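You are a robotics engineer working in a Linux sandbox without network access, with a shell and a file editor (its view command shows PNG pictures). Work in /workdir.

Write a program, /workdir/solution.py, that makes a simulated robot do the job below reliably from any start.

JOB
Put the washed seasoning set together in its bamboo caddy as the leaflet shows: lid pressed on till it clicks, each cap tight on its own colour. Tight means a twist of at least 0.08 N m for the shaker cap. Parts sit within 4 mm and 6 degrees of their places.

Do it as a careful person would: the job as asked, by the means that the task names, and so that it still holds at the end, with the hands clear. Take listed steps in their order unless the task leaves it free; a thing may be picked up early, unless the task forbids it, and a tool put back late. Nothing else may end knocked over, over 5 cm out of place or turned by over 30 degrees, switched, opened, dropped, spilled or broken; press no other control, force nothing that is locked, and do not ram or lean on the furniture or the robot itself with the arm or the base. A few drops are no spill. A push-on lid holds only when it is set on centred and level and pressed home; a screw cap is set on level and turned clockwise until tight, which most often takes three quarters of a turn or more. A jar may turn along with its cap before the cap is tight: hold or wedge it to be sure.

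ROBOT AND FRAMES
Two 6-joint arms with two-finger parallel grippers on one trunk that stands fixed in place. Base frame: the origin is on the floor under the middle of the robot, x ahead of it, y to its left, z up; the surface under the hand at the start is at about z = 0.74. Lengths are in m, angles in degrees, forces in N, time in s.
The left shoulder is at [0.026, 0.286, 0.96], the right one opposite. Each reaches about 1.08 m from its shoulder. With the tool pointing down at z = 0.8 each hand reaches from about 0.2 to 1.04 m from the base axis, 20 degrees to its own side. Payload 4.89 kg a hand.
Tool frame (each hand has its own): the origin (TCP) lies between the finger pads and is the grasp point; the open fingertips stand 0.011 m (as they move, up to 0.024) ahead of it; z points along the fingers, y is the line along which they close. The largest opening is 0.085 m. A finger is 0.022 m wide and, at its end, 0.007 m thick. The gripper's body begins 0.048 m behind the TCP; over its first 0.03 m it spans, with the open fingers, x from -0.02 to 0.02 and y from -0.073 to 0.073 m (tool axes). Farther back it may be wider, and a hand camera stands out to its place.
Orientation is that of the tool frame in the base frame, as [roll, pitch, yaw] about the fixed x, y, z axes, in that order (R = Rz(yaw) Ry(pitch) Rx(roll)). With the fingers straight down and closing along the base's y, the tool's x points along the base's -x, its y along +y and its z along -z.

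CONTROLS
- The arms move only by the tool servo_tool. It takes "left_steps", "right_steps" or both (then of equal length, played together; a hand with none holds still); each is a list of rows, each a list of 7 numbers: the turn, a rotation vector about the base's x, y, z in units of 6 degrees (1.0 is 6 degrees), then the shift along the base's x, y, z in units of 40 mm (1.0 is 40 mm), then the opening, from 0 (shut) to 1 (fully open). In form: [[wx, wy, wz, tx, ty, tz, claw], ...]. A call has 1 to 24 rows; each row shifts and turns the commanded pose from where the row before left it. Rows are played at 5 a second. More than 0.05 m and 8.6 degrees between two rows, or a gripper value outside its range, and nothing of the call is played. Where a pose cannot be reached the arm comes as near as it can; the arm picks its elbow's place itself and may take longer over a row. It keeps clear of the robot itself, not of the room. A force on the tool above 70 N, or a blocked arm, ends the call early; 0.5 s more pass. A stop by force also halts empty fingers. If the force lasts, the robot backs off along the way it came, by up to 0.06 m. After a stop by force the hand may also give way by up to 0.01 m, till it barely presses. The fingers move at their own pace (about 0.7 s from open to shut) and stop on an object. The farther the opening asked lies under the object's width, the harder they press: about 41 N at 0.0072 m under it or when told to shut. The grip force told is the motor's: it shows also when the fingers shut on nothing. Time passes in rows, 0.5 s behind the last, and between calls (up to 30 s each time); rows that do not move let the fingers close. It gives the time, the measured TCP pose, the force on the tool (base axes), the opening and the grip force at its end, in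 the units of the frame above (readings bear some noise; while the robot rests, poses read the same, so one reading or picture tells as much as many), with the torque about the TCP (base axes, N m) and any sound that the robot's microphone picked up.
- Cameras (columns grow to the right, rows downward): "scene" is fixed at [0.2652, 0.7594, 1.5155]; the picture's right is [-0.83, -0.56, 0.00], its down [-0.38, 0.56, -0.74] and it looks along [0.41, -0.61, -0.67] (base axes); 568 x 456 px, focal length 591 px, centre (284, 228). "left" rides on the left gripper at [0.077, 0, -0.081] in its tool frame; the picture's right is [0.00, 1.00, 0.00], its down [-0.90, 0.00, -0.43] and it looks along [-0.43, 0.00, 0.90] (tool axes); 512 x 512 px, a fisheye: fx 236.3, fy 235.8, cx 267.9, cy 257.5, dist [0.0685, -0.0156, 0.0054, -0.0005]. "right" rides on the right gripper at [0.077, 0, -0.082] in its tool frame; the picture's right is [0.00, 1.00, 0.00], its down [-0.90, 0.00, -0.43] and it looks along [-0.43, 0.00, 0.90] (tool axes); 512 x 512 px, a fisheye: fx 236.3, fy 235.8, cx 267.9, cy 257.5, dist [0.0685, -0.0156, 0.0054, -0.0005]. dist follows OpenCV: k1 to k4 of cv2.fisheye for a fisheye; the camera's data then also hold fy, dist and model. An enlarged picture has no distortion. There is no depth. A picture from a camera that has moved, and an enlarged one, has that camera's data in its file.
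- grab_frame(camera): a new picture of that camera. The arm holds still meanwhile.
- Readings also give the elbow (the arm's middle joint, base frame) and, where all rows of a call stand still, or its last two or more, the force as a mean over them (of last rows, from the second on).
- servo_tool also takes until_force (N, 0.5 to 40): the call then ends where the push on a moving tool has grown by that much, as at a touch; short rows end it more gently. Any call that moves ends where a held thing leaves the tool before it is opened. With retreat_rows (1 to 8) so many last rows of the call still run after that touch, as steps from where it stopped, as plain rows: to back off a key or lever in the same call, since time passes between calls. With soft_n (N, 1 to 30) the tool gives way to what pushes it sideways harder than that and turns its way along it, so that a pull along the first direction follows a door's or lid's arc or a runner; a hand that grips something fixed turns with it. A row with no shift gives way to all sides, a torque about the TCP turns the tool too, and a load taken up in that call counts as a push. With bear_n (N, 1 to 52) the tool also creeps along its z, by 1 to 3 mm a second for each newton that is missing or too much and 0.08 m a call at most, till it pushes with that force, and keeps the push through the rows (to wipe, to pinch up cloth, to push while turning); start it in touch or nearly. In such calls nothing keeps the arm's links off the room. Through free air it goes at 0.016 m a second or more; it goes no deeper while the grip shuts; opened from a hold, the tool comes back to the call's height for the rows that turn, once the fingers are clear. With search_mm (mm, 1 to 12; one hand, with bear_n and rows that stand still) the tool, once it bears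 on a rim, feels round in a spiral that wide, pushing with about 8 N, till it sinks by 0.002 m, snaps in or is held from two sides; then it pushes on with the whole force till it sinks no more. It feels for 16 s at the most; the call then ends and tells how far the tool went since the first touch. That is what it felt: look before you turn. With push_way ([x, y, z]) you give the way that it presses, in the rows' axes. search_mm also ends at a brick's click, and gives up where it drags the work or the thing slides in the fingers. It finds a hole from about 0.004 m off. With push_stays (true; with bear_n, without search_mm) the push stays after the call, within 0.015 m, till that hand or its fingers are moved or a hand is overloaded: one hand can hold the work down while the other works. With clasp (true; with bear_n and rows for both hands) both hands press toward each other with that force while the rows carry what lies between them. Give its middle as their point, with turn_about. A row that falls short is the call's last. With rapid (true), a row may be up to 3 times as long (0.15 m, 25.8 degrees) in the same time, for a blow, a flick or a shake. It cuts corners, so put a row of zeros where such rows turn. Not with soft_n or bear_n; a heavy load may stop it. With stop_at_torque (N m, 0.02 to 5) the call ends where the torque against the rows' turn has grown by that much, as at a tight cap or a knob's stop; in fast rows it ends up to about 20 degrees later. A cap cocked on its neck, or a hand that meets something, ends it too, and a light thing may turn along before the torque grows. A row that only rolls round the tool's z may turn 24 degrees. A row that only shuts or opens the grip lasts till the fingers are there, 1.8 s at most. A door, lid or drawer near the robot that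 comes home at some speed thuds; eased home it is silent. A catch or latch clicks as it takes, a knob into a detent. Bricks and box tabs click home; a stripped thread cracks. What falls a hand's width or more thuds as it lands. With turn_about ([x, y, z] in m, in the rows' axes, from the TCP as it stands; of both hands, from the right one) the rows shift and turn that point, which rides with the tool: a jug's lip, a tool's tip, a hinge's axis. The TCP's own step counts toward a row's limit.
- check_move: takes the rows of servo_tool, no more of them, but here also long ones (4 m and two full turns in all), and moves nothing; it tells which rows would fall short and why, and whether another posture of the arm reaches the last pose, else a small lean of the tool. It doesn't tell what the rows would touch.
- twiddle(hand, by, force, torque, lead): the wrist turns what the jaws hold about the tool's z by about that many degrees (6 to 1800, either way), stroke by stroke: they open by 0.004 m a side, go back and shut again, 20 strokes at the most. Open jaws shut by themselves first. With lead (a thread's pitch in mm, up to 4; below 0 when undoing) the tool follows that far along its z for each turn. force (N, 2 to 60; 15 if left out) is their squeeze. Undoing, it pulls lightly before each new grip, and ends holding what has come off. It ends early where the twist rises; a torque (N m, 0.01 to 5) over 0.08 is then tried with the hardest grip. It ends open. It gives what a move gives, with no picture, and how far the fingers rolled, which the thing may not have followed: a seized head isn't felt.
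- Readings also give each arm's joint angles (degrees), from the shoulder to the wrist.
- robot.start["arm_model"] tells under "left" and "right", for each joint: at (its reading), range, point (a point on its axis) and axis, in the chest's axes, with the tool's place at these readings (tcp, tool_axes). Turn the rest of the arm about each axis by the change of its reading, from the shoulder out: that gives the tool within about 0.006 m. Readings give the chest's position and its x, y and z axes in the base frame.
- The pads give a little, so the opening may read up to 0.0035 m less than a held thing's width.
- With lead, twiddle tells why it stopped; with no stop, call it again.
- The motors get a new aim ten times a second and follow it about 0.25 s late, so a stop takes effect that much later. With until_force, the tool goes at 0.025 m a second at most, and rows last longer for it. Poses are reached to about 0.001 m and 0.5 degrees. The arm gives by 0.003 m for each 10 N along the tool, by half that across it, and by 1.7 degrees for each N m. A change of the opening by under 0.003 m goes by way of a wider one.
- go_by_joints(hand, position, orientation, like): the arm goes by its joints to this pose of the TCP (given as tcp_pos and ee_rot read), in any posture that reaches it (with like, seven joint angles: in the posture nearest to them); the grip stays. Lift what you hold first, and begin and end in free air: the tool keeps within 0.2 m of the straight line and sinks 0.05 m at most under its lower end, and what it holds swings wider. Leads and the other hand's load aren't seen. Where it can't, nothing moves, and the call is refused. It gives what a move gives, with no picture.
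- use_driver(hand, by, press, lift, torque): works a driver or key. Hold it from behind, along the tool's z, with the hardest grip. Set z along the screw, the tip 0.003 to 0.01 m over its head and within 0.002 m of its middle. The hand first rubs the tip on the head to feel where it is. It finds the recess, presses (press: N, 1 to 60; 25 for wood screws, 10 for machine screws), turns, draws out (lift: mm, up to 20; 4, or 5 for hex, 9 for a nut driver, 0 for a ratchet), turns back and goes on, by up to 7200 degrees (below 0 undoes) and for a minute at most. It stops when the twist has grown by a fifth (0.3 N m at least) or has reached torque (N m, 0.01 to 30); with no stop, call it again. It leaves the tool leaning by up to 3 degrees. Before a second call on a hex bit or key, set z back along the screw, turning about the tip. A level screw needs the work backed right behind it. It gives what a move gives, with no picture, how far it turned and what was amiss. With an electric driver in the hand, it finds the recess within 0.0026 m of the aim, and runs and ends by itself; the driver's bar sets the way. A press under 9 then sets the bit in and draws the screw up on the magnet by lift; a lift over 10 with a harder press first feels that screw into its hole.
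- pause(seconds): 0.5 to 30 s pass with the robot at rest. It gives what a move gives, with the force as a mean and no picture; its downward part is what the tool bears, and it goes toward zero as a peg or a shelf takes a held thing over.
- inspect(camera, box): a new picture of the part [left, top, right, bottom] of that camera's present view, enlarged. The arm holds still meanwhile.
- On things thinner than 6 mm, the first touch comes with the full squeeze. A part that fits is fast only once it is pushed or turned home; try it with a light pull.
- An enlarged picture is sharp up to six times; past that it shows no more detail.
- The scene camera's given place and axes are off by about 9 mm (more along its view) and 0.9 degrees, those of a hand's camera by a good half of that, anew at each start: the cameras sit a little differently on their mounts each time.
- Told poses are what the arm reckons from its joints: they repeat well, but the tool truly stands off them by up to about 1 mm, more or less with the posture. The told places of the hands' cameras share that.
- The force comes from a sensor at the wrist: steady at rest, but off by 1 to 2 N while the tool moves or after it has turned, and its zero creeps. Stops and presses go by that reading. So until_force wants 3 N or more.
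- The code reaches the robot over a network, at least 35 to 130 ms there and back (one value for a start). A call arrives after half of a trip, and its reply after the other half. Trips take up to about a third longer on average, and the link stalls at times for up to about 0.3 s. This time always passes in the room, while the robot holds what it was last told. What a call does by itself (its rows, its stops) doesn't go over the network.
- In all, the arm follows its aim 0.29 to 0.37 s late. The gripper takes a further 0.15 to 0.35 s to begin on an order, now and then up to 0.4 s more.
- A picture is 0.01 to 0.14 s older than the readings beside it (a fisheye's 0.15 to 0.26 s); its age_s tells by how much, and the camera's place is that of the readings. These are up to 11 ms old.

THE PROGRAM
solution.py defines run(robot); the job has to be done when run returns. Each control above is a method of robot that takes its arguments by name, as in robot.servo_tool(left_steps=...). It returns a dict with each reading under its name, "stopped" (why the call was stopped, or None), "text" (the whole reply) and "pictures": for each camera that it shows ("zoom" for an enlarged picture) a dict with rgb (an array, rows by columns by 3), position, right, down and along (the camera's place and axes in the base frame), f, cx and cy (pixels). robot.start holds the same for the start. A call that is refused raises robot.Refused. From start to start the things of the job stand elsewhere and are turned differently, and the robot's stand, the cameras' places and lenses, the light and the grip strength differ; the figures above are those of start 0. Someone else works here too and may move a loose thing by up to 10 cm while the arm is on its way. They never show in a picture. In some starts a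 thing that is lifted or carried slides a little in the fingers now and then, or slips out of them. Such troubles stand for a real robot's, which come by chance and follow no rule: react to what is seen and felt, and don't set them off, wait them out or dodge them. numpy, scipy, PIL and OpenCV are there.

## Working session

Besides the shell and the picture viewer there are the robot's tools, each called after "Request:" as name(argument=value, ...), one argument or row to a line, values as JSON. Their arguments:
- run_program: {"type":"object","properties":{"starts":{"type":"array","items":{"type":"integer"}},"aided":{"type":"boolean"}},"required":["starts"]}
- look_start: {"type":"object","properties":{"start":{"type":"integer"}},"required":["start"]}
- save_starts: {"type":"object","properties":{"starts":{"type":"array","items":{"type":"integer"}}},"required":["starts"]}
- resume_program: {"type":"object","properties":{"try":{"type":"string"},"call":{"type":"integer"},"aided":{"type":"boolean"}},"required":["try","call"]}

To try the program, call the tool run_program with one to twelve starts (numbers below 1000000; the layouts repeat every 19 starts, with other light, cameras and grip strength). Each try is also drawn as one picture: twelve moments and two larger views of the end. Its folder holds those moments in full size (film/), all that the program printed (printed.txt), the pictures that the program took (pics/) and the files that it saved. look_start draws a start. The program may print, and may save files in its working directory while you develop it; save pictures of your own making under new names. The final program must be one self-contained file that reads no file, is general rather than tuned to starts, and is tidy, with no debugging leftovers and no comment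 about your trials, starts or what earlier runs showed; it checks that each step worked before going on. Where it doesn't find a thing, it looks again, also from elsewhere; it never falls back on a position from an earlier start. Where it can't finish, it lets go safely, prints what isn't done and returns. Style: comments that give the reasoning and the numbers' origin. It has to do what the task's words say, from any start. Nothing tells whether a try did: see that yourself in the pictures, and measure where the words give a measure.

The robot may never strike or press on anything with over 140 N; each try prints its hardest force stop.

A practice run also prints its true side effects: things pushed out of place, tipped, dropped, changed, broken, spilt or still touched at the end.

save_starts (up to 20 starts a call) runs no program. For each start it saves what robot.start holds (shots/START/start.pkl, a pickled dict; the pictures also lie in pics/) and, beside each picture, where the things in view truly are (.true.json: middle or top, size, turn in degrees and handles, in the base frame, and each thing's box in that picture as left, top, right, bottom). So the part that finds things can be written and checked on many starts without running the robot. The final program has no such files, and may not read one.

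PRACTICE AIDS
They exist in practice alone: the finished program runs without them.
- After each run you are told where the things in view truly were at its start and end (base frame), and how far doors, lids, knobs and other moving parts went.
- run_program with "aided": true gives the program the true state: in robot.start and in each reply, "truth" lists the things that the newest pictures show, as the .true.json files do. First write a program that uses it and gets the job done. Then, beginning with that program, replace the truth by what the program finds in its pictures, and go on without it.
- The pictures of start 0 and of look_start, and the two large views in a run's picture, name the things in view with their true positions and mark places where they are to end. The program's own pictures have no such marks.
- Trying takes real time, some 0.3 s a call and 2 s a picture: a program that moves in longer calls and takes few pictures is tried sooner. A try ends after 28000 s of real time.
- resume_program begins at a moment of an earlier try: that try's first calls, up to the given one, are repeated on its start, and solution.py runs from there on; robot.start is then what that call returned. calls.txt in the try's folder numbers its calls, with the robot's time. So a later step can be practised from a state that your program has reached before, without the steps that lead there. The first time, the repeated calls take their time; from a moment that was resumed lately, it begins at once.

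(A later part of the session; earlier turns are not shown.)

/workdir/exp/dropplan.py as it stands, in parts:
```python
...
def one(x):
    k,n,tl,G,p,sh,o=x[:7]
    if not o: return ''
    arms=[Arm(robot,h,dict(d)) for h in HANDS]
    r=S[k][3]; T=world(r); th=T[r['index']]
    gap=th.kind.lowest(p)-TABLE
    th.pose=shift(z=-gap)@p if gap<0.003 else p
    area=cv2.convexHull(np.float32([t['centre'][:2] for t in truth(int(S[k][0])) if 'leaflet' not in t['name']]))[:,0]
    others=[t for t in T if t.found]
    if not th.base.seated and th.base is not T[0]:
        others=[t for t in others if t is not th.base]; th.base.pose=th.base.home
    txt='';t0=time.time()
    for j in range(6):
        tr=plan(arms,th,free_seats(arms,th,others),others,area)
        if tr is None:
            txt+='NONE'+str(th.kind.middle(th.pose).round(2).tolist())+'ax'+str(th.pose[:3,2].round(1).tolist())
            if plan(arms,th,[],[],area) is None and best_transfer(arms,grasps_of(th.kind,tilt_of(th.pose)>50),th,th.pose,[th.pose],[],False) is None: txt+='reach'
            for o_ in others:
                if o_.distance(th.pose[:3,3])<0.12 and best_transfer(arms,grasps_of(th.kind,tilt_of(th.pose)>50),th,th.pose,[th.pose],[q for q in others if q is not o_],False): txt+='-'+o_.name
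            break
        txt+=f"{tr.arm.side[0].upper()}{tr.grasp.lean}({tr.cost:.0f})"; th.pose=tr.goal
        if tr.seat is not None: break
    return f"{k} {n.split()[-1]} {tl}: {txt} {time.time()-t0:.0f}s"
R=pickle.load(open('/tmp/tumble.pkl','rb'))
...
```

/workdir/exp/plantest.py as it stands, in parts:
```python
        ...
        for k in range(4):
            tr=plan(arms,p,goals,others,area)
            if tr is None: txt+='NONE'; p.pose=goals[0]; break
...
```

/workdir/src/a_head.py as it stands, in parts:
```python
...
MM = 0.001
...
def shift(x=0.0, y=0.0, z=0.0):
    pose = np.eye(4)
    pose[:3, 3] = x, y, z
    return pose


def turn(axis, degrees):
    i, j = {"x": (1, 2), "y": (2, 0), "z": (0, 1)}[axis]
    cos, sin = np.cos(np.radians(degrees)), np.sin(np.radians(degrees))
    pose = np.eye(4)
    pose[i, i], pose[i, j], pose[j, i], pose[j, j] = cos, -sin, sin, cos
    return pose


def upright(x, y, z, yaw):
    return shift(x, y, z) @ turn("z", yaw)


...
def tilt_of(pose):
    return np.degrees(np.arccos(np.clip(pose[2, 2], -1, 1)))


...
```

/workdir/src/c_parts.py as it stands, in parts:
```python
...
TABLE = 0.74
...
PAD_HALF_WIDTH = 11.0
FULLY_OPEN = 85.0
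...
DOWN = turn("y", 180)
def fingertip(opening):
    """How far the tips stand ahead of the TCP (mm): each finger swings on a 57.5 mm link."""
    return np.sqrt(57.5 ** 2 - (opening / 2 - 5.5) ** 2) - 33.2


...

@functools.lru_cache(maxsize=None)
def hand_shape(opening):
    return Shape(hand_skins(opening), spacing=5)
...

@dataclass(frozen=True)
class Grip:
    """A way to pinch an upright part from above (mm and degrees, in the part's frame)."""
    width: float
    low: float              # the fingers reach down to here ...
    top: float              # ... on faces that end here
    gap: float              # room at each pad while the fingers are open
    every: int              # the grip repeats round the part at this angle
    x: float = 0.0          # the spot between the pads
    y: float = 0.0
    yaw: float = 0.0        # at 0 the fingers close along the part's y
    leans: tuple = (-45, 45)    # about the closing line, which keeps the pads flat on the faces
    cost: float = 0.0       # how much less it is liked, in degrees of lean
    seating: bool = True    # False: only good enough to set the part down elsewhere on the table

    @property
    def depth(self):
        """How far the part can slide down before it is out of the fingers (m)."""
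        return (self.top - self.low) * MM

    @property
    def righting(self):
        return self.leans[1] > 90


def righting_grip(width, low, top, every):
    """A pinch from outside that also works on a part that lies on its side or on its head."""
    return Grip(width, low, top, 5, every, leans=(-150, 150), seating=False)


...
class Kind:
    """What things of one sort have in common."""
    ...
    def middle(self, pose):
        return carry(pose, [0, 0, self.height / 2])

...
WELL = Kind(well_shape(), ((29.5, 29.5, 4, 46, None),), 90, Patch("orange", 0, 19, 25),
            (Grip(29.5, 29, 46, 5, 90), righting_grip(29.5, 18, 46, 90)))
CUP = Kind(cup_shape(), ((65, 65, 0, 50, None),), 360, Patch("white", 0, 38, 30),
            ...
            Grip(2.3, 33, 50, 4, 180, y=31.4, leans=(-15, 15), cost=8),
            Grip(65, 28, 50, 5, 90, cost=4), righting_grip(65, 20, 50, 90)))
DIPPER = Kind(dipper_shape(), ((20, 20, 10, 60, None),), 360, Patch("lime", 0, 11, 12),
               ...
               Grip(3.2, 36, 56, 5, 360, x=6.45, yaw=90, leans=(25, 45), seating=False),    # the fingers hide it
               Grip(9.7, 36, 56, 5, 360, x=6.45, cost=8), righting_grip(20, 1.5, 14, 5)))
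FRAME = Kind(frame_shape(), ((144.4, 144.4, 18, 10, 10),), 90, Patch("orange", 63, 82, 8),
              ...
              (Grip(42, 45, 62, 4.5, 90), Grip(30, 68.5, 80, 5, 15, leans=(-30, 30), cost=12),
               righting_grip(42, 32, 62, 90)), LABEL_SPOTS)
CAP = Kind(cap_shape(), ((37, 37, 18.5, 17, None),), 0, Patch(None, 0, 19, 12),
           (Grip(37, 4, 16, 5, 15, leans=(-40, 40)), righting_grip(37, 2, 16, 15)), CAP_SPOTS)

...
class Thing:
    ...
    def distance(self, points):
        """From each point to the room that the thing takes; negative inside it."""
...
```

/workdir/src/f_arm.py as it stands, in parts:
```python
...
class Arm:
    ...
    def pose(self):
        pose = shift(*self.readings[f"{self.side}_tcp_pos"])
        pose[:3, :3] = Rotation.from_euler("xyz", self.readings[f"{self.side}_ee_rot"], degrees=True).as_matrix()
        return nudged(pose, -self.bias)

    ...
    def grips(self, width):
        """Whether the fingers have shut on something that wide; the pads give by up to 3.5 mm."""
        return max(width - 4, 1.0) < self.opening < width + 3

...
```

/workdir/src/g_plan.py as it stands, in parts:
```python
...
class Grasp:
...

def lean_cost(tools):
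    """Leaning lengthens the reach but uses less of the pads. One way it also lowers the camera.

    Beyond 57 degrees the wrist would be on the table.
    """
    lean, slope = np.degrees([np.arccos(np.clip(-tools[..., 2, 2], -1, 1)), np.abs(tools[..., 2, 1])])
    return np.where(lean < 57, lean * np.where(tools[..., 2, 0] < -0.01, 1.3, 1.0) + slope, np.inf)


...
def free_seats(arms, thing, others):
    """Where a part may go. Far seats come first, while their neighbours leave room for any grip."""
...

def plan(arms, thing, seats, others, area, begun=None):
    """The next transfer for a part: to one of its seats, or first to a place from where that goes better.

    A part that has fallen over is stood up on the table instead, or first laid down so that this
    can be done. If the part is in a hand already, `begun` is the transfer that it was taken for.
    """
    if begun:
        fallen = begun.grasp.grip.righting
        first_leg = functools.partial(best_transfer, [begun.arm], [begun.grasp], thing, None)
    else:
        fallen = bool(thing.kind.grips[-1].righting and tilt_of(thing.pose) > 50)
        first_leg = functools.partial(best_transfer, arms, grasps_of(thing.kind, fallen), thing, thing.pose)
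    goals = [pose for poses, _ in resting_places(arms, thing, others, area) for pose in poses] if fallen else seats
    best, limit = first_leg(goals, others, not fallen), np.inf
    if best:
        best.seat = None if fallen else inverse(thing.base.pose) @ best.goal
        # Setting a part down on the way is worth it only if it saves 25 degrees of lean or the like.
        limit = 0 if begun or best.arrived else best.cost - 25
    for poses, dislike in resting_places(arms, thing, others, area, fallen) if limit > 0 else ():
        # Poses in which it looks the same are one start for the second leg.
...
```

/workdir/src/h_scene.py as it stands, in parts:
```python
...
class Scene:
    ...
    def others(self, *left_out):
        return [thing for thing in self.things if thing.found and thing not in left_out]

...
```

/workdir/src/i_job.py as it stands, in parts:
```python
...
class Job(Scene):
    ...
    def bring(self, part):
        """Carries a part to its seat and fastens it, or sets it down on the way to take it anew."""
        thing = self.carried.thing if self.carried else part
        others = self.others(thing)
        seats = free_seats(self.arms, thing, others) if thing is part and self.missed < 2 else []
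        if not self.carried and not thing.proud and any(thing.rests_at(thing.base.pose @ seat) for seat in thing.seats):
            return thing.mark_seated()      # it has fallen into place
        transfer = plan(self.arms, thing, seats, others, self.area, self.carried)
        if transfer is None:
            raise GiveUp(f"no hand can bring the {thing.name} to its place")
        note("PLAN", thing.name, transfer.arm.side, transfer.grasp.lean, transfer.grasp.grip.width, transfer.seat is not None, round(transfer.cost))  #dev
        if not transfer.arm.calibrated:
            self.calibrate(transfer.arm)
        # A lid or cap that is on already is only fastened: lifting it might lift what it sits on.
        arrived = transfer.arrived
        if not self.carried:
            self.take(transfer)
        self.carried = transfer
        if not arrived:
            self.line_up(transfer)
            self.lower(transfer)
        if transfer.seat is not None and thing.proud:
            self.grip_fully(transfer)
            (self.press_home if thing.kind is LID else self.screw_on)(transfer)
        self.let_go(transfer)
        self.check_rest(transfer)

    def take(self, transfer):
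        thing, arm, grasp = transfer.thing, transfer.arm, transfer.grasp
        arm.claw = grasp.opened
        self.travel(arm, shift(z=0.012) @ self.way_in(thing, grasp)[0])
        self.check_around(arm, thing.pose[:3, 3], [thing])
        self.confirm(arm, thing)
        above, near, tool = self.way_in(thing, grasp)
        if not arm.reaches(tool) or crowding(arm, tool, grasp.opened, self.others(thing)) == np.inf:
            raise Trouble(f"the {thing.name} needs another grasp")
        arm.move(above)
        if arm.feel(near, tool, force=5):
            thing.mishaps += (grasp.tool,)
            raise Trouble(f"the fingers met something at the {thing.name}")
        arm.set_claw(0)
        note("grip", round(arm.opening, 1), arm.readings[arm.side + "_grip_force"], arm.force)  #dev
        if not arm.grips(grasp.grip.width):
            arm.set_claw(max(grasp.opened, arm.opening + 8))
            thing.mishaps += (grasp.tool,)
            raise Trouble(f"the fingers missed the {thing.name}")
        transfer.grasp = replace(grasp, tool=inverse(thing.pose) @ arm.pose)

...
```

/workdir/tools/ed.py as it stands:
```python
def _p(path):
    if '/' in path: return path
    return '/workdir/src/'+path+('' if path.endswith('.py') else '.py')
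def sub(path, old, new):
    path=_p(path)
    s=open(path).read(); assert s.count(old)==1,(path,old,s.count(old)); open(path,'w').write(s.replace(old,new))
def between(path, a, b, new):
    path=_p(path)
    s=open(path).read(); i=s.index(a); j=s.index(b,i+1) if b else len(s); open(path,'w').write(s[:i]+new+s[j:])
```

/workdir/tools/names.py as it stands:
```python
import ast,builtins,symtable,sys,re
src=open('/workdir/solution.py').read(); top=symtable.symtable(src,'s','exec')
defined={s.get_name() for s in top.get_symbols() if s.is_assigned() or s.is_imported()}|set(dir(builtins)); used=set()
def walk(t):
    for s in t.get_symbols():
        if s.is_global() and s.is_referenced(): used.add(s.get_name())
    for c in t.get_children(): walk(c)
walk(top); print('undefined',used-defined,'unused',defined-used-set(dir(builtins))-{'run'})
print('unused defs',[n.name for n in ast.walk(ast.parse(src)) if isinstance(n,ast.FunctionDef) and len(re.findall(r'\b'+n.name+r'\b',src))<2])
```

```bash
cd /workdir && export OMP_NUM_THREADS=1 OPENBLAS_NUM_THREADS=1 && python3 - <<'EOF'
import sys,re; sys.path.insert(0,'tools')
from ed import *
between('c_parts','''
    @property
    def righting(self):''','@dataclass(frozen=True)\nclass Patch','''

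def side_grip(width, low, top, every):
    """A pinch from outside that also works on a part that lies on its side or on its head."""
    return Grip(width, low, top, 5, every, leans=(-150, 150), seating=False, righting=True)


def end_grip(height, low, top):
    """A pinch on both ends of a lying part; `low` and `top` count from its axis."""
    return Grip(height, low, top, min(5, (FULLY_OPEN - height) / 2), 5, cost=20, seating=False, righting=True, ends=True)


''')
sub('c_parts','''elsewhere on the table
''','''elsewhere on the table
    righting: bool = False  # True: meant for a part that has fallen over
    ends: bool = False
''')
sub('c_parts','righting_grip(29.5, 18, 46, 90)','end_grip(46, -2, 14), side_grip(29.5, 18, 46, 90)')
sub('c_parts','righting_grip(65, 20, 50, 90)','end_grip(50, 20, 32), side_grip(65, 20, 50, 90)')
sub('c_parts','righting_grip(20, 1.5, 14, 5)','side_grip(20, 1.5, 14, 5)')
sub('c_parts','righting_grip(42, 32, 62, 90)','end_grip(81, -8, 13), side_grip(42, 32, 62, 90)')
sub('c_parts','righting_grip(37, 2, 16, 15)','end_grip(17, 0, 18), side_grip(37, 2, 16, 15)')
between('g_plan','@functools.lru_cache(maxsize=None)\ndef grasps_of','def lean_cost','''def tip_poses(grip):
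    """Each lean of a grip with the pose of the fingertips, in the part's frame."""
    sides = (0, 180) if grip.x or grip.y or grip.ends else (0,)
    for around, side in itertools.product(range(0, 360, grip.every), sides):
        if grip.ends:
            yield 90, upright(0, 0, grip.width / 2 * MM, around) @ turn("x", 90) @ upright(0, 0, grip.low * MM, side) @ DOWN
            continue
        for lean in range(grip.leans[0], grip.leans[1] + 1, 5):
            slant = np.radians(abs(lean))
            height = grip.low + PAD_HALF_WIDTH * np.sin(slant)
            if grip.righting:
                # The tips reach past the part's middle as far as the table and the fingers' links allow.
                past = min(0.4 * grip.width - PAD_HALF_WIDTH * abs(np.cos(slant)), 36 - grip.width / 2)
            else:
                past = (grip.top - height) / 2 * np.tan(slant)
            spot = turn("z", around) @ upright(grip.x * MM, grip.y * MM, height * MM, grip.yaw + side)
            yield lean, spot @ shift(-np.sign(lean) * past * MM) @ turn("y", lean) @ DOWN


@functools.lru_cache(maxsize=None)
def grasps_of(kind, righting):
    return [Grasp(grip, lean, tips @ shift(z=-fingertip(grip.width) * MM))
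            for grip in kind.grips if grip.righting == righting for lean, tips in tip_poses(grip)]


''')
sub('g_plan','def plan(arms, thing, seats, others, area, begun=None):','def plan(arms, thing, seats, others, area, fallen, begun=None):')
sub('g_plan','''        fallen = begun.grasp.grip.righting
''','')
sub('g_plan','''        fallen = bool(thing.kind.grips[-1].righting and tilt_of(thing.pose) > 50)
''','')
sub('i_job','''        others = self.others(thing)
        seats = free_seats(self.arms, thing, others) if thing is part and self.missed < 2 else []
''','')
sub('i_job','''        transfer = plan(self.arms, thing, seats, others, self.area, self.carried)
''','''        seats = free_seats(self.arms, thing, self.others(thing)) if thing is part and self.missed < 2 else []
        transfer = next(filter(None, self.plans(thing, seats)), None)
''')
sub('i_job','''    def take(self, transfer):''','''    def plans(self, thing, seats):
        """Ways to go on with a part, the most direct first; None for each that is blocked."""
        planned = functools.partial(plan, self.arms, thing, seats, self.others(thing), self.area)
        if self.carried:
            yield planned(self.carried.grasp.grip.righting, self.carried)
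            return
        tilt = tilt_of(thing.pose)
        if tilt < 70:
            yield planned(False)
        if tilt > 10 and grasps_of(thing.kind, True):
            yield planned(True)
        # Loose parts that leave no room for the fingers are set down elsewhere, outside a ring round it.
        ring = Thing("ring", Kind(None, ((160, 160, 80, 0, None),), 0), pose=shift(*thing.pose[:2, 3], TABLE - 0.01))
        loose = {part: part.distance(thing.kind.middle(thing.pose)) for part in self.parts
                 if part is not thing and not part.seated}
        for part in sorted(loose, key=loose.get):
            if loose[part] < thing.kind.size + 0.04:
                yield plan(self.arms, part, [], [*self.others(part), ring], self.area, tilt_of(part.pose) > 70)

    def take(self, transfer):''')
s=open('exp/dropplan.py').read()
a=s.index("    txt='';t0"); b=s.index('    return f"{k}')
s=s[:a]+'''    txt='';t0=time.time()
    J=Job(robot); J.things=others+[th]; J.parts=[t for t in T[2:] if t in J.things]; J.area=area; th.found=True
    for j in range(7):
        tr=next(filter(None,J.plans(th,free_seats(arms,th,others))),None)
        if tr is None: txt+='NONE'; break
        txt+=('' if tr.thing is th else tr.thing.name)+f"{tr.arm.side[0].upper()}{'e' if tr.grasp.grip.ends else tr.grasp.lean}({tr.cost:.0f})"; tr.thing.pose=tr.goal
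        if tr.seat is not None: break
'''+s[b:]
open('exp/dropplan.py','w').write(s)
EOF
sed -i 's/tr=plan(arms,p,goals,others,area)/tr=plan(arms,p,goals,others,area,False)/' exp/plantest.py
python3 exp/dropplan.py 4 12 20 46 78 92 102 2 6 30 68 126 0 18 54 60 74 40 56 | tr '|' '\n'
```

```text
18 cap 180: corner cupR0(1)R140(53)R50(53)R0(6) 19s 
 40 cap 152: NONE 13s 
 54 cap 89: NONE 29s 
 56 cap 146: NONE 18s 
 60 cap 90: Le(31)R-40(52)L0(6) 12s 
 74 cap 180: NONE 2s 
 2 cup 90: Re(47)R50(52)R0(1) 3s 
 6 cup 74: NONE 5s 
 30 cup 21: NONE 1s 
 68 cup 61: L-10(101) 0s 
 126 cup 90: Le(46)R50(52)L0(1) 4s 
 4 shaker 90: green shakerR0(1)R-65(33)R-40(52)R-15(20) 10s 
 12 shaker 90: Re(50)R-40(53)R0(1) 8s 
 20 shaker 90: Re(58)L-40(52)R20(23) 2s 
 46 shaker 90: Le(25)R50(52)R0(1) 7s 
 78 shaker 90: Re(25)L50(52)L0(1) 6s 
 92 shaker 90: Re(32)R-40(52)R-5(7) 5s 
 102 shaker 66: NONE 0s 
 0 well 90: NONE 14s
```

```bash
cd /workdir; ls; wc -l src/*.py; python3 tools/names.py; cat exp/dropper.py; cat build.sh
```

```text
build.sh
exp
pics
runs
shots
solution.py
src
start0
tools
v
    99 src/a_head.py
    92 src/b_shape.py
   329 src/c_parts.py
   117 src/d_view.py
   287 src/e_find.py
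   188 src/f_arm.py
   217 src/g_plan.py
   251 src/h_scene.py
   358 src/i_job.py
    57 src/z_dev.py
  1995 total
undefined set() unused set()
unused defs ['__getattr__']


_run0, _fly0 = _run, Scene.fly


class _Dropper:
    def __init__(self, robot):
        self._robot, self.start, self.Refused = robot, robot.start, robot.Refused

    def __getattr__(self, name):
        def call(**kw):
            if name == "servo_tool" and _STATE.get("drop"):
                key = next(k for k in kw if k.endswith("_steps"))
                rows = kw[key]
                row, opening = _STATE["drop"]
                if row > len(rows):
                    _STATE["drop"] = row - len(rows), opening
                else:
                    _STATE["drop"] = None
                    rows = (rows + [[0] * 7] * 3)[:row + 3]
                    kw[key] = rows[:row][-21:] + [r[:6] + [opening / 85] for r in rows[row:]] if row <= 21 else rows[:21] + [r[:6] + [opening / 85] for r in rows[21:24]]
                    r = dict(self._robot.servo_tool(**kw))
                    r["stopped"], r[key.replace("steps", "opening")] = "DROPPED", 0.0
                    return r
            return getattr(self._robot, name)(**kw)
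        return call


def _fly(self, arm, goal):
    load = self.load_of(arm)
    if load and self.parts.index(load) in _STATE["victims"]:
        _STATE["victims"].remove(self.parts.index(load))
        n = 6 + int(apart(arm.aim, goal) / 0.04) + 2
        _STATE["drop"] = int(_STATE["rng"].integers(2, n)), min(85, self.carried.grasp.opened + 4)
    try:
        _fly0(self, arm, goal)
    finally:
        _STATE["drop"] = None


def _run(robot):
    rng = _STATE["rng"] = np.random.default_rng(int(robot.start["pictures"]["left"]["rgb"].sum()))
    w = np.array([2, 2.5, 1, 1, 1, 1, 2.5, 2.5, 2.5, 1.5, 1.5, 1.5, 1.5, 1.5, 1.5])
    _STATE["victims"] = set(rng.choice(15, 4, replace=False, p=w / w.sum()).tolist())
    note("victims", _STATE["victims"])
    Scene.fly = _fly
    _run0(_Dropper(robot))
#!/bin/bash
# ./build.sh dev|final [extra.py] -> solution.py ; lines ending in #dev are dropped from the final build
cd /workdir
if [ "$1" = dev ]; then cat src/[a-z]_*.py > solution.py; else cat src/[a-y]_*.py | grep -v '#dev$' > solution.py; fi
[ -n "$2" ] && cat $2 >> solution.py; python3 -c "import ast;ast.parse(open('solution.py').read())"
```

```bash
cd /workdir; cat src/a_head.py src/b_shape.py src/c_parts.py
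```

```text
"""Assembles the seasoning set in its bamboo caddy."""

import collections
import contextlib
import functools
import itertools
from dataclasses import dataclass, replace

import cv2
import numpy as np
from scipy.optimize import least_squares
from scipy.spatial.transform import Rotation

MM = 0.001
UP = np.array([0.0, 0.0, 1.0])
HANDS = ("left", "right")


# ---------------------------------------------------------------- poses (4 x 4 matrices)

def shift(x=0.0, y=0.0, z=0.0):
    pose = np.eye(4)
    pose[:3, 3] = x, y, z
    return pose


def turn(axis, degrees):
    i, j = {"x": (1, 2), "y": (2, 0), "z": (0, 1)}[axis]
    cos, sin = np.cos(np.radians(degrees)), np.sin(np.radians(degrees))
    pose = np.eye(4)
    pose[i, i], pose[i, j], pose[j, i], pose[j, j] = cos, -sin, sin, cos
    return pose


def upright(x, y, z, yaw):
    return shift(x, y, z) @ turn("z", yaw)


def swung(pose, centre, degrees):
    """The pose turned about the plumb line through a point."""
    return shift(*centre) @ turn("z", degrees) @ shift(*-centre) @ pose


def inverse(pose):
    back = np.eye(4)
    back[:3, :3] = pose[:3, :3].T
    back[:3, 3] = -pose[:3, 3] @ pose[:3, :3]
    return back


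def carry(pose, points):
    """Points given in a frame, as seen from that frame's parent."""
    return np.asarray(points) @ pose[:3, :3].T + pose[:3, 3]


def nudged(pose, change):
    """The pose shifted by change[:3] and turned on the spot by the rotation vector change[3:]."""
    new = pose.copy()
    new[:3, :3] = cv2.Rodrigues(np.array(change[3:], float))[0] @ pose[:3, :3]
    new[:3, 3] += change[:3]
    return new


def change_between(old, new):
    spin = Rotation.from_matrix(new[:3, :3] @ old[:3, :3].T).as_rotvec()
    return np.r_[new[:3, 3] - old[:3, 3], spin]


def spin_between(one, other):
    """The rotation vector that takes one direction to the other by the shortest way."""
    axis = np.cross(one, other)
    return unit(axis) * np.arctan2(length(axis), np.dot(one, other))


def yaw_of(pose):
    return np.degrees(np.arctan2(pose[1, 0] - pose[0, 1], pose[0, 0] + pose[1, 1]))


def tilt_of(pose):
    return np.degrees(np.arccos(np.clip(pose[2, 2], -1, 1)))


def wrapped(degrees, period=360.0):
    return (degrees + period / 2) % period - period / 2


def length(vectors):
    return np.linalg.norm(vectors, axis=-1)


def unit(vectors):
    return vectors / (length(vectors)[..., None] + 1e-15)


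def apart(one, other):
    """Horizontal distance between two poses."""
    return length(one[:2, 3] - other[:2, 3])


# ---------------------------------------------------------------- shapes

def oblong(width, depth, corner, z, x=0.0, y=0.0):
    """A ring of points, anticlockwise, round a rectangle with rounded corners."""
    points = []
    for quarter, (sx, sy) in enumerate([(1, 1), (-1, 1), (-1, -1), (1, -1)]):
        for angle in np.radians(90 * quarter + np.linspace(0, 90, 5 if corner else 1)):
            points.append([x + sx * (width / 2 - corner) + corner * np.cos(angle),
                           y + sy * (depth / 2 - corner) + corner * np.sin(angle), z])
    return np.array(points)


def square(width, corner, z, x=0.0, y=0.0):
    return oblong(width, width, corner, z, x, y)


def circle(width, z, x=0.0, y=0.0, corners=36):
    angles = np.linspace(0, 2 * np.pi, corners, endpoint=False)
    return np.c_[x + width / 2 * np.cos(angles), y + width / 2 * np.sin(angles), np.full(corners, z)]


def closed(*rings):
    """A skin over these rings, with both ends shut."""
    first, last = (np.tile(ring.mean(axis=0), (len(ring), 1)) for ring in (rings[0], rings[-1]))
    return [first, *rings, last]


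def tube(*rings):
    """A skin over these rings that runs back into itself."""
    return [*rings, *rings[:2]]


class Shape:
    """A thing's surface, given in mm: it tells which of its edges an eye sees and what it hides.

    A skin is a list of rings, from the bottom up the outside and down the inside. Clear skins
    hide nothing. A mark is a printed outline, anticlockwise as seen from outside.
    """

    def __init__(self, solid=(), clear=(), marks=(), spacing=2.0, clear_spacing=2.0):
        edges, triangles = [], []
        for rings, opaque in [(r, True) for r in solid] + [(r, False) for r in clear]:
            here = np.array(rings) * MM
            ahead = np.roll(here, -1, axis=1)
            faces = unit(np.cross(ahead[1:] - here[:-1], here[1:] - ahead[:-1]))
            edges.append((here[1:-1], ahead[1:-1], faces[:-1], faces[1:], opaque))
            edges.append((here[:-1], here[1:], np.roll(faces, 1, axis=1), faces, opaque))
            if opaque:
                triangles.append(np.stack([here[:-1], ahead[:-1], ahead[1:]], 2).reshape(-1, 3, 3))
                triangles.append(np.stack([here[:-1], ahead[1:], here[1:]], 2).reshape(-1, 3, 3))
        for outline in marks:
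            here = np.array(outline) * MM
            face = np.tile(unit(np.cross(here[1] - here[0], here[2] - here[1])), (len(here), 1))
            edges.append((here, np.roll(here, -1, axis=0), face, face, None))

        samples = []
        for *columns, opaque in edges:
            for start, end, one, other in zip(*(c.reshape(-1, 3) for c in columns)):
                fold = one @ other
                if length(end - start) < 0.05 * MM or (fold > 0.9999 and opaque is not None):
                    continue
                # A fold of over 60 degrees shows by its shading; a chamfer only as an outline.
                shows = opaque is None or (opaque and fold < 0.5)
                count = max(1, round(length(end - start) / MM / (clear_spacing if opaque is False else spacing)))
                for share in (np.arange(count) + 0.5) / count:
                    samples.append([*(start + share * (end - start)), *unit(end - start), *one, *other, shows])
        samples = np.array(samples)
        self.points, self.tangents = samples[:, 0:3], samples[:, 3:6]
        self.faces, self.shows = samples[:, 6:12].reshape(-1, 2, 3), samples[:, 12] > 0
        triangles = np.concatenate(triangles) if triangles else np.zeros((0, 3, 3))
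        area = length(np.cross(triangles[:, 1] - triangles[:, 0], triangles[:, 2] - triangles[:, 0]))
        self.triangles = triangles[area > 1e-9]

    def hides(self, eye, points):
        """Which points lie behind the solid skins, for an eye; all in the shape's frame."""
        rays = np.float32(points - eye)
        a, b, c = (self.triangles - eye).transpose(1, 0, 2)
        volume = np.sum(np.cross(a, b) * c, axis=1)
        a, b, c, volume = (v[volume < -1e-13] for v in (a, b, c, volume))
        # Each ray as a sum of the rays to a triangle's corners: it passes through the triangle
        # if all three shares are positive, and ends behind it if they add up to more than one.
        shares = [rays @ np.float32(np.cross(p, q).T / volume) for p, q in ((b, c), (c, a), (a, b))]
        beyond = np.float32(1 + 0.4 * MM / length(rays))[:, None]
        return np.any((shares[0] > 0) & (shares[1] > 0) & (shares[2] > 0) & (sum(shares) > beyond), axis=1)

    def edges_seen(self, eye):
        """Indices of the edge points that show to an eye, which is given in the shape's frame."""
        facing = np.einsum("nfk,nk->nf", self.faces, eye - self.points) > 0
        seen = np.flatnonzero((facing[:, 0] != facing[:, 1]) | (self.shows & facing[:, 0]))
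        return seen[~self.hides(eye, self.points[seen])]


# ---------------------------------------------------------------- the set and the hand
# Sizes are in mm, measured on the parts. Each part's frame lies in the middle of its foot, z up.

TABLE = 0.74
TUB_POCKET = -36.4       # along the caddy's x, which points from the tub to the shakers
SHAKER_POCKETS = 85.6
POCKET_FLOOR = 8.0
CUP_BAR = 1.8            # a cup's cross bar lies this far off its middle
# The leaflet's view from above has the tub on the left, green in front and red at the back.
POCKET_OF = {"green": -64.0, "yellow": 0.0, "red": 64.0}


def caddy_shape():
    width, depth, top, split = 238.9, 195.9, 23.5, 50.0
    skins = [[oblong(width - 2, depth - 2, 0, 0), oblong(width - 1, depth - 1, 0, 0),
              oblong(width, depth, 0, top), oblong(width - 1, depth - 1, 0, top)]]
    # The top is cut into one field for each pocket. The pockets' floors lie in shadow and are left out.
    fields = [(oblong(width / 2 + split, depth, 0, top, (split - width / 2) / 2), 142.8, TUB_POCKET, 0.0)]
    for y in POCKET_OF.values():
        border = oblong(width / 2 - split, depth / 3, 0, top, (split + width / 2) / 2, np.sign(y) * depth / 3)
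        fields.append((border, 44.0, SHAKER_POCKETS, y))
    for border, size, x, y in fields:
        skins.append([border, square(size, 0, top, x, y), square(size, 0, POCKET_FLOOR, x, y)])
    return Shape(skins, spacing=3)


def tub_shape():
    boss = closed(square(21.2, 1.5, 4.4), square(21.2, 1.5, 9), square(19.2, 0.5, 10))
    wall = tube(square(140.4, 15.9, 4), square(140.4, 15.9, 71.8), square(135.2, 13.3, 71.8), square(134.6, 13, 3.3))
    floor = closed(square(138.4, 15, 0), square(140.4, 15.9, 4))
    # The white boss is the one strong feature, so it gets as many points as the faint walls.
    return Shape([boss], [wall, floor], spacing=0.6, clear_spacing=7)


def well_shape():
    return Shape([tube(square(29.5, 4.2, 0), square(29.5, 4.2, 46), square(25.2, 1.5, 46),
                       square(23.6, 0.7, 45.2), square(23.6, 0.7, 0))], spacing=1.5)


def cup_shape():
    def ring(inset, z):
        """The notch for the well is at -x, -y, the round corner opposite."""
        half, notch = 32.55 - inset, inset - 17.45
        corner = square(2 * half, 12.7 - inset, z)[:5]
        return np.r_[corner, [[-half, half, z], [-half, notch, z], [notch, notch, z],
                              [notch, -half, z], [half, -half, z]]]

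    bar = closed(oblong(62, 3, 0, 28, y=CUP_BAR), oblong(62, 3, 0, 48, y=CUP_BAR))
    return Shape([closed(ring(1, 0), ring(0, 3), ring(0, 49.8), ring(2.3, 49.8), ring(2.3, 2)), bar])


def dipper_shape():
    bowl = closed(circle(20, 0), circle(20, 14), circle(14, 14), circle(14, 2))
    handle = closed(oblong(3.2, 9.7, 0, 10, 6.45), oblong(3.2, 9.7, 0, 59.8, 6.45))
    return Shape([bowl, handle], spacing=1.2)


def frame_shape():
    return Shape([tube(square(133, 12.5, 0), square(134, 13, 6), square(144.4, 18, 6), square(144.4, 18, 9),
                       square(142.4, 17, 10), square(124.5, 8.2, 10), square(124.5, 8.2, 0))], spacing=3)


def lid_shape():
    knob = closed(circle(28, 10.5), circle(28, 31), circle(24, 33))
    plate = closed(square(140.1, 15.7, 7), square(140.1, 15.7, 10))
    skirt = tube(square(120.5, 8.5, 0), square(123, 8.7, 2.5), square(123, 8.7, 7.2),
                 square(117.2, 6, 7.2), square(117.2, 6, 0))
    return Shape([knob], [plate, skirt], spacing=1.2, clear_spacing=6)


def shaker_shape():
    neck = closed(circle(29.9, 67.7), circle(29.9, 79.4), circle(26.9, 80.9))
    glass = closed(square(39.5, 5, 0), square(42, 5.5, 3), square(42, 5.5, 62.4), square(33, 5.5, 67.7))
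    marks = [circle(2.6, 81.05, x, y, corners=8) for x, y, _ in circle(14.1, 0, corners=6)]
    # A label with a white band on each of the four sides.
    for side, (low, high) in itertools.product((0, 90, 180, 270), ((21.2, 53.2), (30.7, 43.7))):
        corners = [[21.15, -15.1, low], [21.15, 15.1, low], [21.15, 15.1, high], [21.15, -15.1, high]]
        marks.append(carry(turn("z", side), corners))
    return Shape([neck, glass], marks=marks)


def cap_shape():
    profile = (30.7, 13), (30.7, 0), (37.3, 0), (37.1, 15.9), (35.1, 16.9)
    return Shape([closed(*(circle(width, z, corners=60) for width, z in profile))])


def leaflet_shape():
    return Shape([closed(oblong(4, 430, 0, 0), oblong(4, 430, 0, 306))], spacing=6)


PAD_HALF_WIDTH = 11.0
FULLY_OPEN = 85.0
LINK_RADIUS = 0.06       # m, with the housings of the wrist's joints
DOWN = turn("y", 180)


def fingertip(opening):
    """How far the tips stand ahead of the TCP (mm): each finger swings on a 57.5 mm link."""
    return np.sqrt(57.5 ** 2 - (opening / 2 - 5.5) ** 2) - 33.2


def hand_skins(opening):
    """The gripper at this opening (mm), as slabs along the tool's x."""
    def slab(outline, front, back, side=1):
        outline = cv2.convexHull(np.float32(outline) * np.float32([side, 1]))[:, 0]
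        return closed(*(np.c_[np.full(len(outline), x), outline] for x in (back, front)))

    def link(*joints):
        return np.concatenate([circle(14.5, 0, y, z, corners=8)[:, :2] for y, z in joints])

    y, z = opening / 2, fingertip(opening)
    swing = np.radians(40 - 6.8) - np.arcsin((y - 5.5) / 57.5)
    crank = 30.6 + 31.7 * np.cos(swing), -83.5 + 31.7 * np.sin(swing)
    knuckle, heel = (y + 7.7, z - 44.5), (y + 25.7, z - 51)
    finger = [([(y, z), (y + 7.5, z), (y + 7.5, z - 38), (y, z - 38)], PAD_HALF_WIDTH + 0.3),
              ([(y + 7, z - 3), (y + 12, z - 4), (y + 15, z - 15), (y + 15, z - 45), (y + 7, z - 45)], 7.5),
              (link(knuckle, heel), 14), (link(knuckle, (13.2, -77.5)), 19), (link(heel, crank), 19)]
    skins = [slab(outline, half, -half, side) for outline, half in finger for side in (1, -1)]
    return skins + [slab([(-20, -62), (20, -62), (42, -80), (42, -100), (-42, -100), (-42, -80)], 24, -24)]


@functools.lru_cache(maxsize=None)
def hand_shape(opening):
    return Shape(hand_skins(opening), spacing=5)


@functools.lru_cache(maxsize=None)
def hand_points(opening):
    """Points all over the gripper, its camera and the wrist, for clearance checks."""
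    camera = [square(36, 8, z, 82) for z in (-76, -94, -112)]
    cable_box = [square(30, 5, z, -42) for z in (-85, -125)]
    wrist = [circle(84, z, corners=16) for z in range(-100, -301, -25)]
    return np.r_[hand_shape(opening).points, np.concatenate(camera + cable_box + wrist) * MM]


@dataclass(frozen=True)
class Grip:
    """A way to pinch an upright part from above (mm and degrees, in the part's frame)."""
    width: float
    low: float              # the fingers reach down to here ...
    top: float              # ... on faces that end here
    gap: float              # room at each pad while the fingers are open
    every: int              # the grip repeats round the part at this angle
    x: float = 0.0          # the spot between the pads
    y: float = 0.0
    yaw: float = 0.0        # at 0 the fingers close along the part's y
    leans: tuple = (-45, 45)    # about the closing line, which keeps the pads flat on the faces
    cost: float = 0.0       # how much less it is liked, in degrees of lean
    seating: bool = True    # False: only good enough to set the part down elsewhere on the table
    righting: bool = False  # True: meant for a part that has fallen over
    ends: bool = False

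    @property
    def depth(self):
        """How far the part can slide down before it is out of the fingers (m)."""
        return (self.top - self.low) * MM


def side_grip(width, low, top, every):
    """A pinch from outside that also works on a part that lies on its side or on its head."""
    return Grip(width, low, top, 5, every, leans=(-150, 150), seating=False, righting=True)


def end_grip(height, low, top):
    """A pinch on both ends of a lying part; `low` and `top` count from its axis."""
    return Grip(height, low, top, min(5, (FULLY_OPEN - height) / 2), 5, cost=20, seating=False, righting=True, ends=True)


@dataclass(frozen=True)
class Patch:
    """Seen from above, a thing shows this colour between two radii at about this height (mm)."""
    colour: str             # None: the colour of the single part
    inner: float
    outer: float
    height: float


@dataclass(frozen=True, eq=False)
class Kind:
    """What things of one sort have in common."""
    shape: Shape
    blocks: tuple           # room taken: (width, depth, corner radius, height, wall or None) in mm
    period: int             # it looks the same after this turn; 0 if it is round
    patch: Patch = None
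    grips: tuple = ()
    paint: tuple = ()       # spots that tell its colour: poses whose z points out of the surface

    @property
    def height(self):
        return max(block[3] for block in self.blocks) * MM

    def hull(self):
        return np.concatenate([oblong(w, d, r, z) for w, d, r, h, _ in self.blocks for z in (0, h)]) * MM

    def radius(self):
        return length(self.hull[:, :2]).max()

    @property
    def size(self):
        """The radius of a ball round its middle that holds it."""
        return np.hypot(self.radius, self.height / 2)

    def middle(self, pose):
        return carry(pose, [0, 0, self.height / 2])

    def lowest(self, pose):
        return carry(pose, self.shape.points)[:, 2].min()

    def alike(self, pose):
        """All poses in which it looks the same as in this one."""
        return [pose @ turn("z", yaw) for yaw in range(0, 360, self.period or 15)]

    def nearest_alike(self, pose, wanted):
        """Of the poses in which it looks the same, the one that is turned most like `wanted`."""
        yaw = yaw_of(inverse(pose) @ wanted)
        return pose @ turn("z", yaw - wrapped(yaw, self.period) if self.period else yaw)

    def gap(self, pose, other):
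        """How far its corners have to go from one pose to look as in the other."""
        return length(carry(self.nearest_alike(pose, other), self.hull) - carry(other, self.hull)).max()


LABEL_SPOTS = tuple(turn("z", side) @ shift(21.15 * MM, y * MM, z * MM) @ turn("y", 90)
                    for side in (0, 90, 180, 270) for y in (-10, -5, 0, 5, 10) for z in (26, 48.5))
CAP_SPOTS = tuple(turn("z", side) @ shift(x * MM, 0, z * MM) @ turn("y", slant)
                  for side in range(0, 360, 30) for x, z, slant in ((10, 16.9, 0), (18.6, 8, 90), (17, 0, 180)))

CADDY = Kind(caddy_shape(), ((239, 196, 0, 24, None),), 360, Patch("bamboo", 0, 110, 24))
LEAFLET = Kind(leaflet_shape(), ((4, 430, 0, 306, None),), 360)
TUB = Kind(tub_shape(), ((140.4, 140.4, 16, 72, 2.7),), 90, Patch("white", 0, 11, 10),
           (Grip(2.7, 44, 72, 7, 90, y=68.8, leans=(-30, 30)),))
WELL = Kind(well_shape(), ((29.5, 29.5, 4, 46, None),), 90, Patch("orange", 0, 19, 25),
            (Grip(29.5, 29, 46, 5, 90), end_grip(46, -2, 14), side_grip(29.5, 18, 46, 90)))
CUP = Kind(cup_shape(), ((65, 65, 0, 50, None),), 360, Patch("white", 0, 38, 30),
           (Grip(3, 32, 48, 4, 360, y=CUP_BAR, leans=(-35, 35)),
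            Grip(2.3, 33, 50, 4, 180, y=31.4, leans=(-15, 15), cost=8),
            Grip(65, 28, 50, 5, 90, cost=4), end_grip(50, 20, 32), side_grip(65, 20, 50, 90)))
DIPPER = Kind(dipper_shape(), ((20, 20, 10, 60, None),), 360, Patch("lime", 0, 11, 12),
              (Grip(3.2, 48.5, 60, 5, 360, x=6.45, yaw=90, leans=(-15, 15)),
               Grip(3.2, 36, 56, 5, 360, x=6.45, yaw=90, leans=(-45, 20)),
               Grip(3.2, 36, 56, 5, 360, x=6.45, yaw=90, leans=(25, 45), seating=False),    # the fingers hide it
               Grip(9.7, 36, 56, 5, 360, x=6.45, cost=8), side_grip(20, 1.5, 14, 5)))
FRAME = Kind(frame_shape(), ((144.4, 144.4, 18, 10, 10),), 90, Patch("orange", 63, 82, 8),
             (Grip(10, 1.5, 10, 4, 90, y=67.2, leans=(-20, 20)),))
LID = Kind(lid_shape(), ((140, 140, 16, 10, None), (28, 28, 14, 33, None)), 90, Patch("orange", 0, 15, 26),
           (Grip(28, 13, 31, 7, 15, leans=(-35, 35)),))
SHAKER = Kind(shaker_shape(), ((42, 42, 5, 66, None), (30, 30, 15, 81, None)), 90, Patch("white", 0, 15, 78),
              (Grip(42, 45, 62, 4.5, 90), Grip(30, 68.5, 80, 5, 15, leans=(-30, 30), cost=12),
               end_grip(81, -8, 13), side_grip(42, 32, 62, 90)), LABEL_SPOTS)
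CAP = Kind(cap_shape(), ((37, 37, 18.5, 17, None),), 0, Patch(None, 0, 19, 12),
           (Grip(37, 4, 16, 5, 15, leans=(-40, 40)), end_grip(17, 0, 18), side_grip(37, 2, 16, 15)), CAP_SPOTS)


@dataclass(eq=False)
class Thing:
    name: str
    kind: Kind
    base: "Thing" = None        # what it sits in or on in the finished set
    seats: tuple = ()           # its right poses in that thing's frame
    depth: float = 0.0          # how far above its seat it can first touch anything (m)
    proud: float = 0.0          # how far above its seat it rests until it is pressed or screwed home (m)
    colour: str = None
    pose: np.ndarray = None     # where it was last seen
    found: bool = False         # False while it has to be looked for
    seated: bool = False
    mishaps: tuple = ()         # the hand's poses on it with which something went wrong

    @property
    def hull(self):
        return carry(self.pose, self.kind.hull)

    @property
    def level(self):
        """Whether it is known to stand level, so that its height and slant need not be seen."""
        return self.seated or tilt_of(self.pose) < 0.01

    def distance(self, points):
        """From each point to the room that the thing takes; negative inside it."""
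        local = carry(inverse(self.pose), points) / MM
        nearest = np.inf
        for width, depth, corner, height, wall in self.kind.blocks:
            beyond = np.abs(local[..., :2]) - [width / 2 - corner, depth / 2 - corner]
            aside = length(np.maximum(beyond, 0)) + np.minimum(beyond.max(axis=-1), 0) - corner
            if wall:
                aside = np.abs(aside + wall / 2) - wall / 2
            above = np.abs(local[..., 2] - height / 2) - height / 2
            outside = np.hypot(np.maximum(aside, 0), np.maximum(above, 0))
            nearest = np.minimum(nearest, outside + np.minimum(np.maximum(aside, above), 0))
        return nearest * MM

    @property
    def home(self):
        """Its place in the finished set."""
        return self.base.home @ self.seats[0] if self.base else self.pose

    def mark_seated(self):
        """Its frame is turned like its base's, so that the seats on it lie as in the leaflet."""
        self.pose, self.seated = self.kind.nearest_alike(self.pose, self.base.pose), True

    def rests_at(self, goal, high=0.0, aside=3 * MM):
        """Whether it is at that pose, or up to `high` above it, by a stricter rule than the job's 4 mm and 6 degrees."""
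        off = inverse(goal) @ self.kind.nearest_alike(self.pose, goal)
        return (length(off[:2, 3]) < aside and -3 * MM < off[2, 3] < high + 3 * MM
                and tilt_of(off) < 3 and abs(yaw_of(off)) < 5)


def leaflet_steps(caddy):
    """The parts in the leaflet's order, with their seats."""
    def at(x, y, z):
        return (shift(x * MM, y * MM, z * MM),)

    tub = Thing("tub", TUB, caddy, at(TUB_POCKET, 0, POCKET_FLOOR), 16 * MM)
    well = Thing("dipper well", WELL, tub, at(0, 0, 4), 68 * MM)
    # 33.6 mm shares out the 5 mm that two cups leave in the tub between its walls and the middle.
    corners = tuple(turn("z", yaw) @ at(33.6, 33.6, 4.3)[0] for yaw in (0, 90, 180, 270))
    cups = [Thing("corner cup", CUP, tub, corners, 68 * MM) for _ in corners]
    # The well is an open tube, so the dipper stands on the tub's boss, its handle toward the shakers.
    dipper = Thing("dipper", DIPPER, well, at(0, 0, 6), 44 * MM)
    frame = Thing("seal frame", FRAME, tub, at(0, 0, 66), 6 * MM)
    lid = Thing("lid", LID, frame, at(0, 0, 3.3), 7 * MM, proud=2 * MM)
    shakers = [Thing(f"{colour} shaker", SHAKER, caddy, at(SHAKER_POCKETS, y, POCKET_FLOOR), 16 * MM, colour=colour)
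               for colour, y in POCKET_OF.items()]
    caps = [Thing(f"{shaker.colour} cap", CAP, shaker, at(0, 0, 68.7), 12 * MM, proud=4 * MM, colour=shaker.colour)
            for shaker in shakers]
    return [tub, well, *cups, dipper, frame, lid, *shakers, *caps]
```

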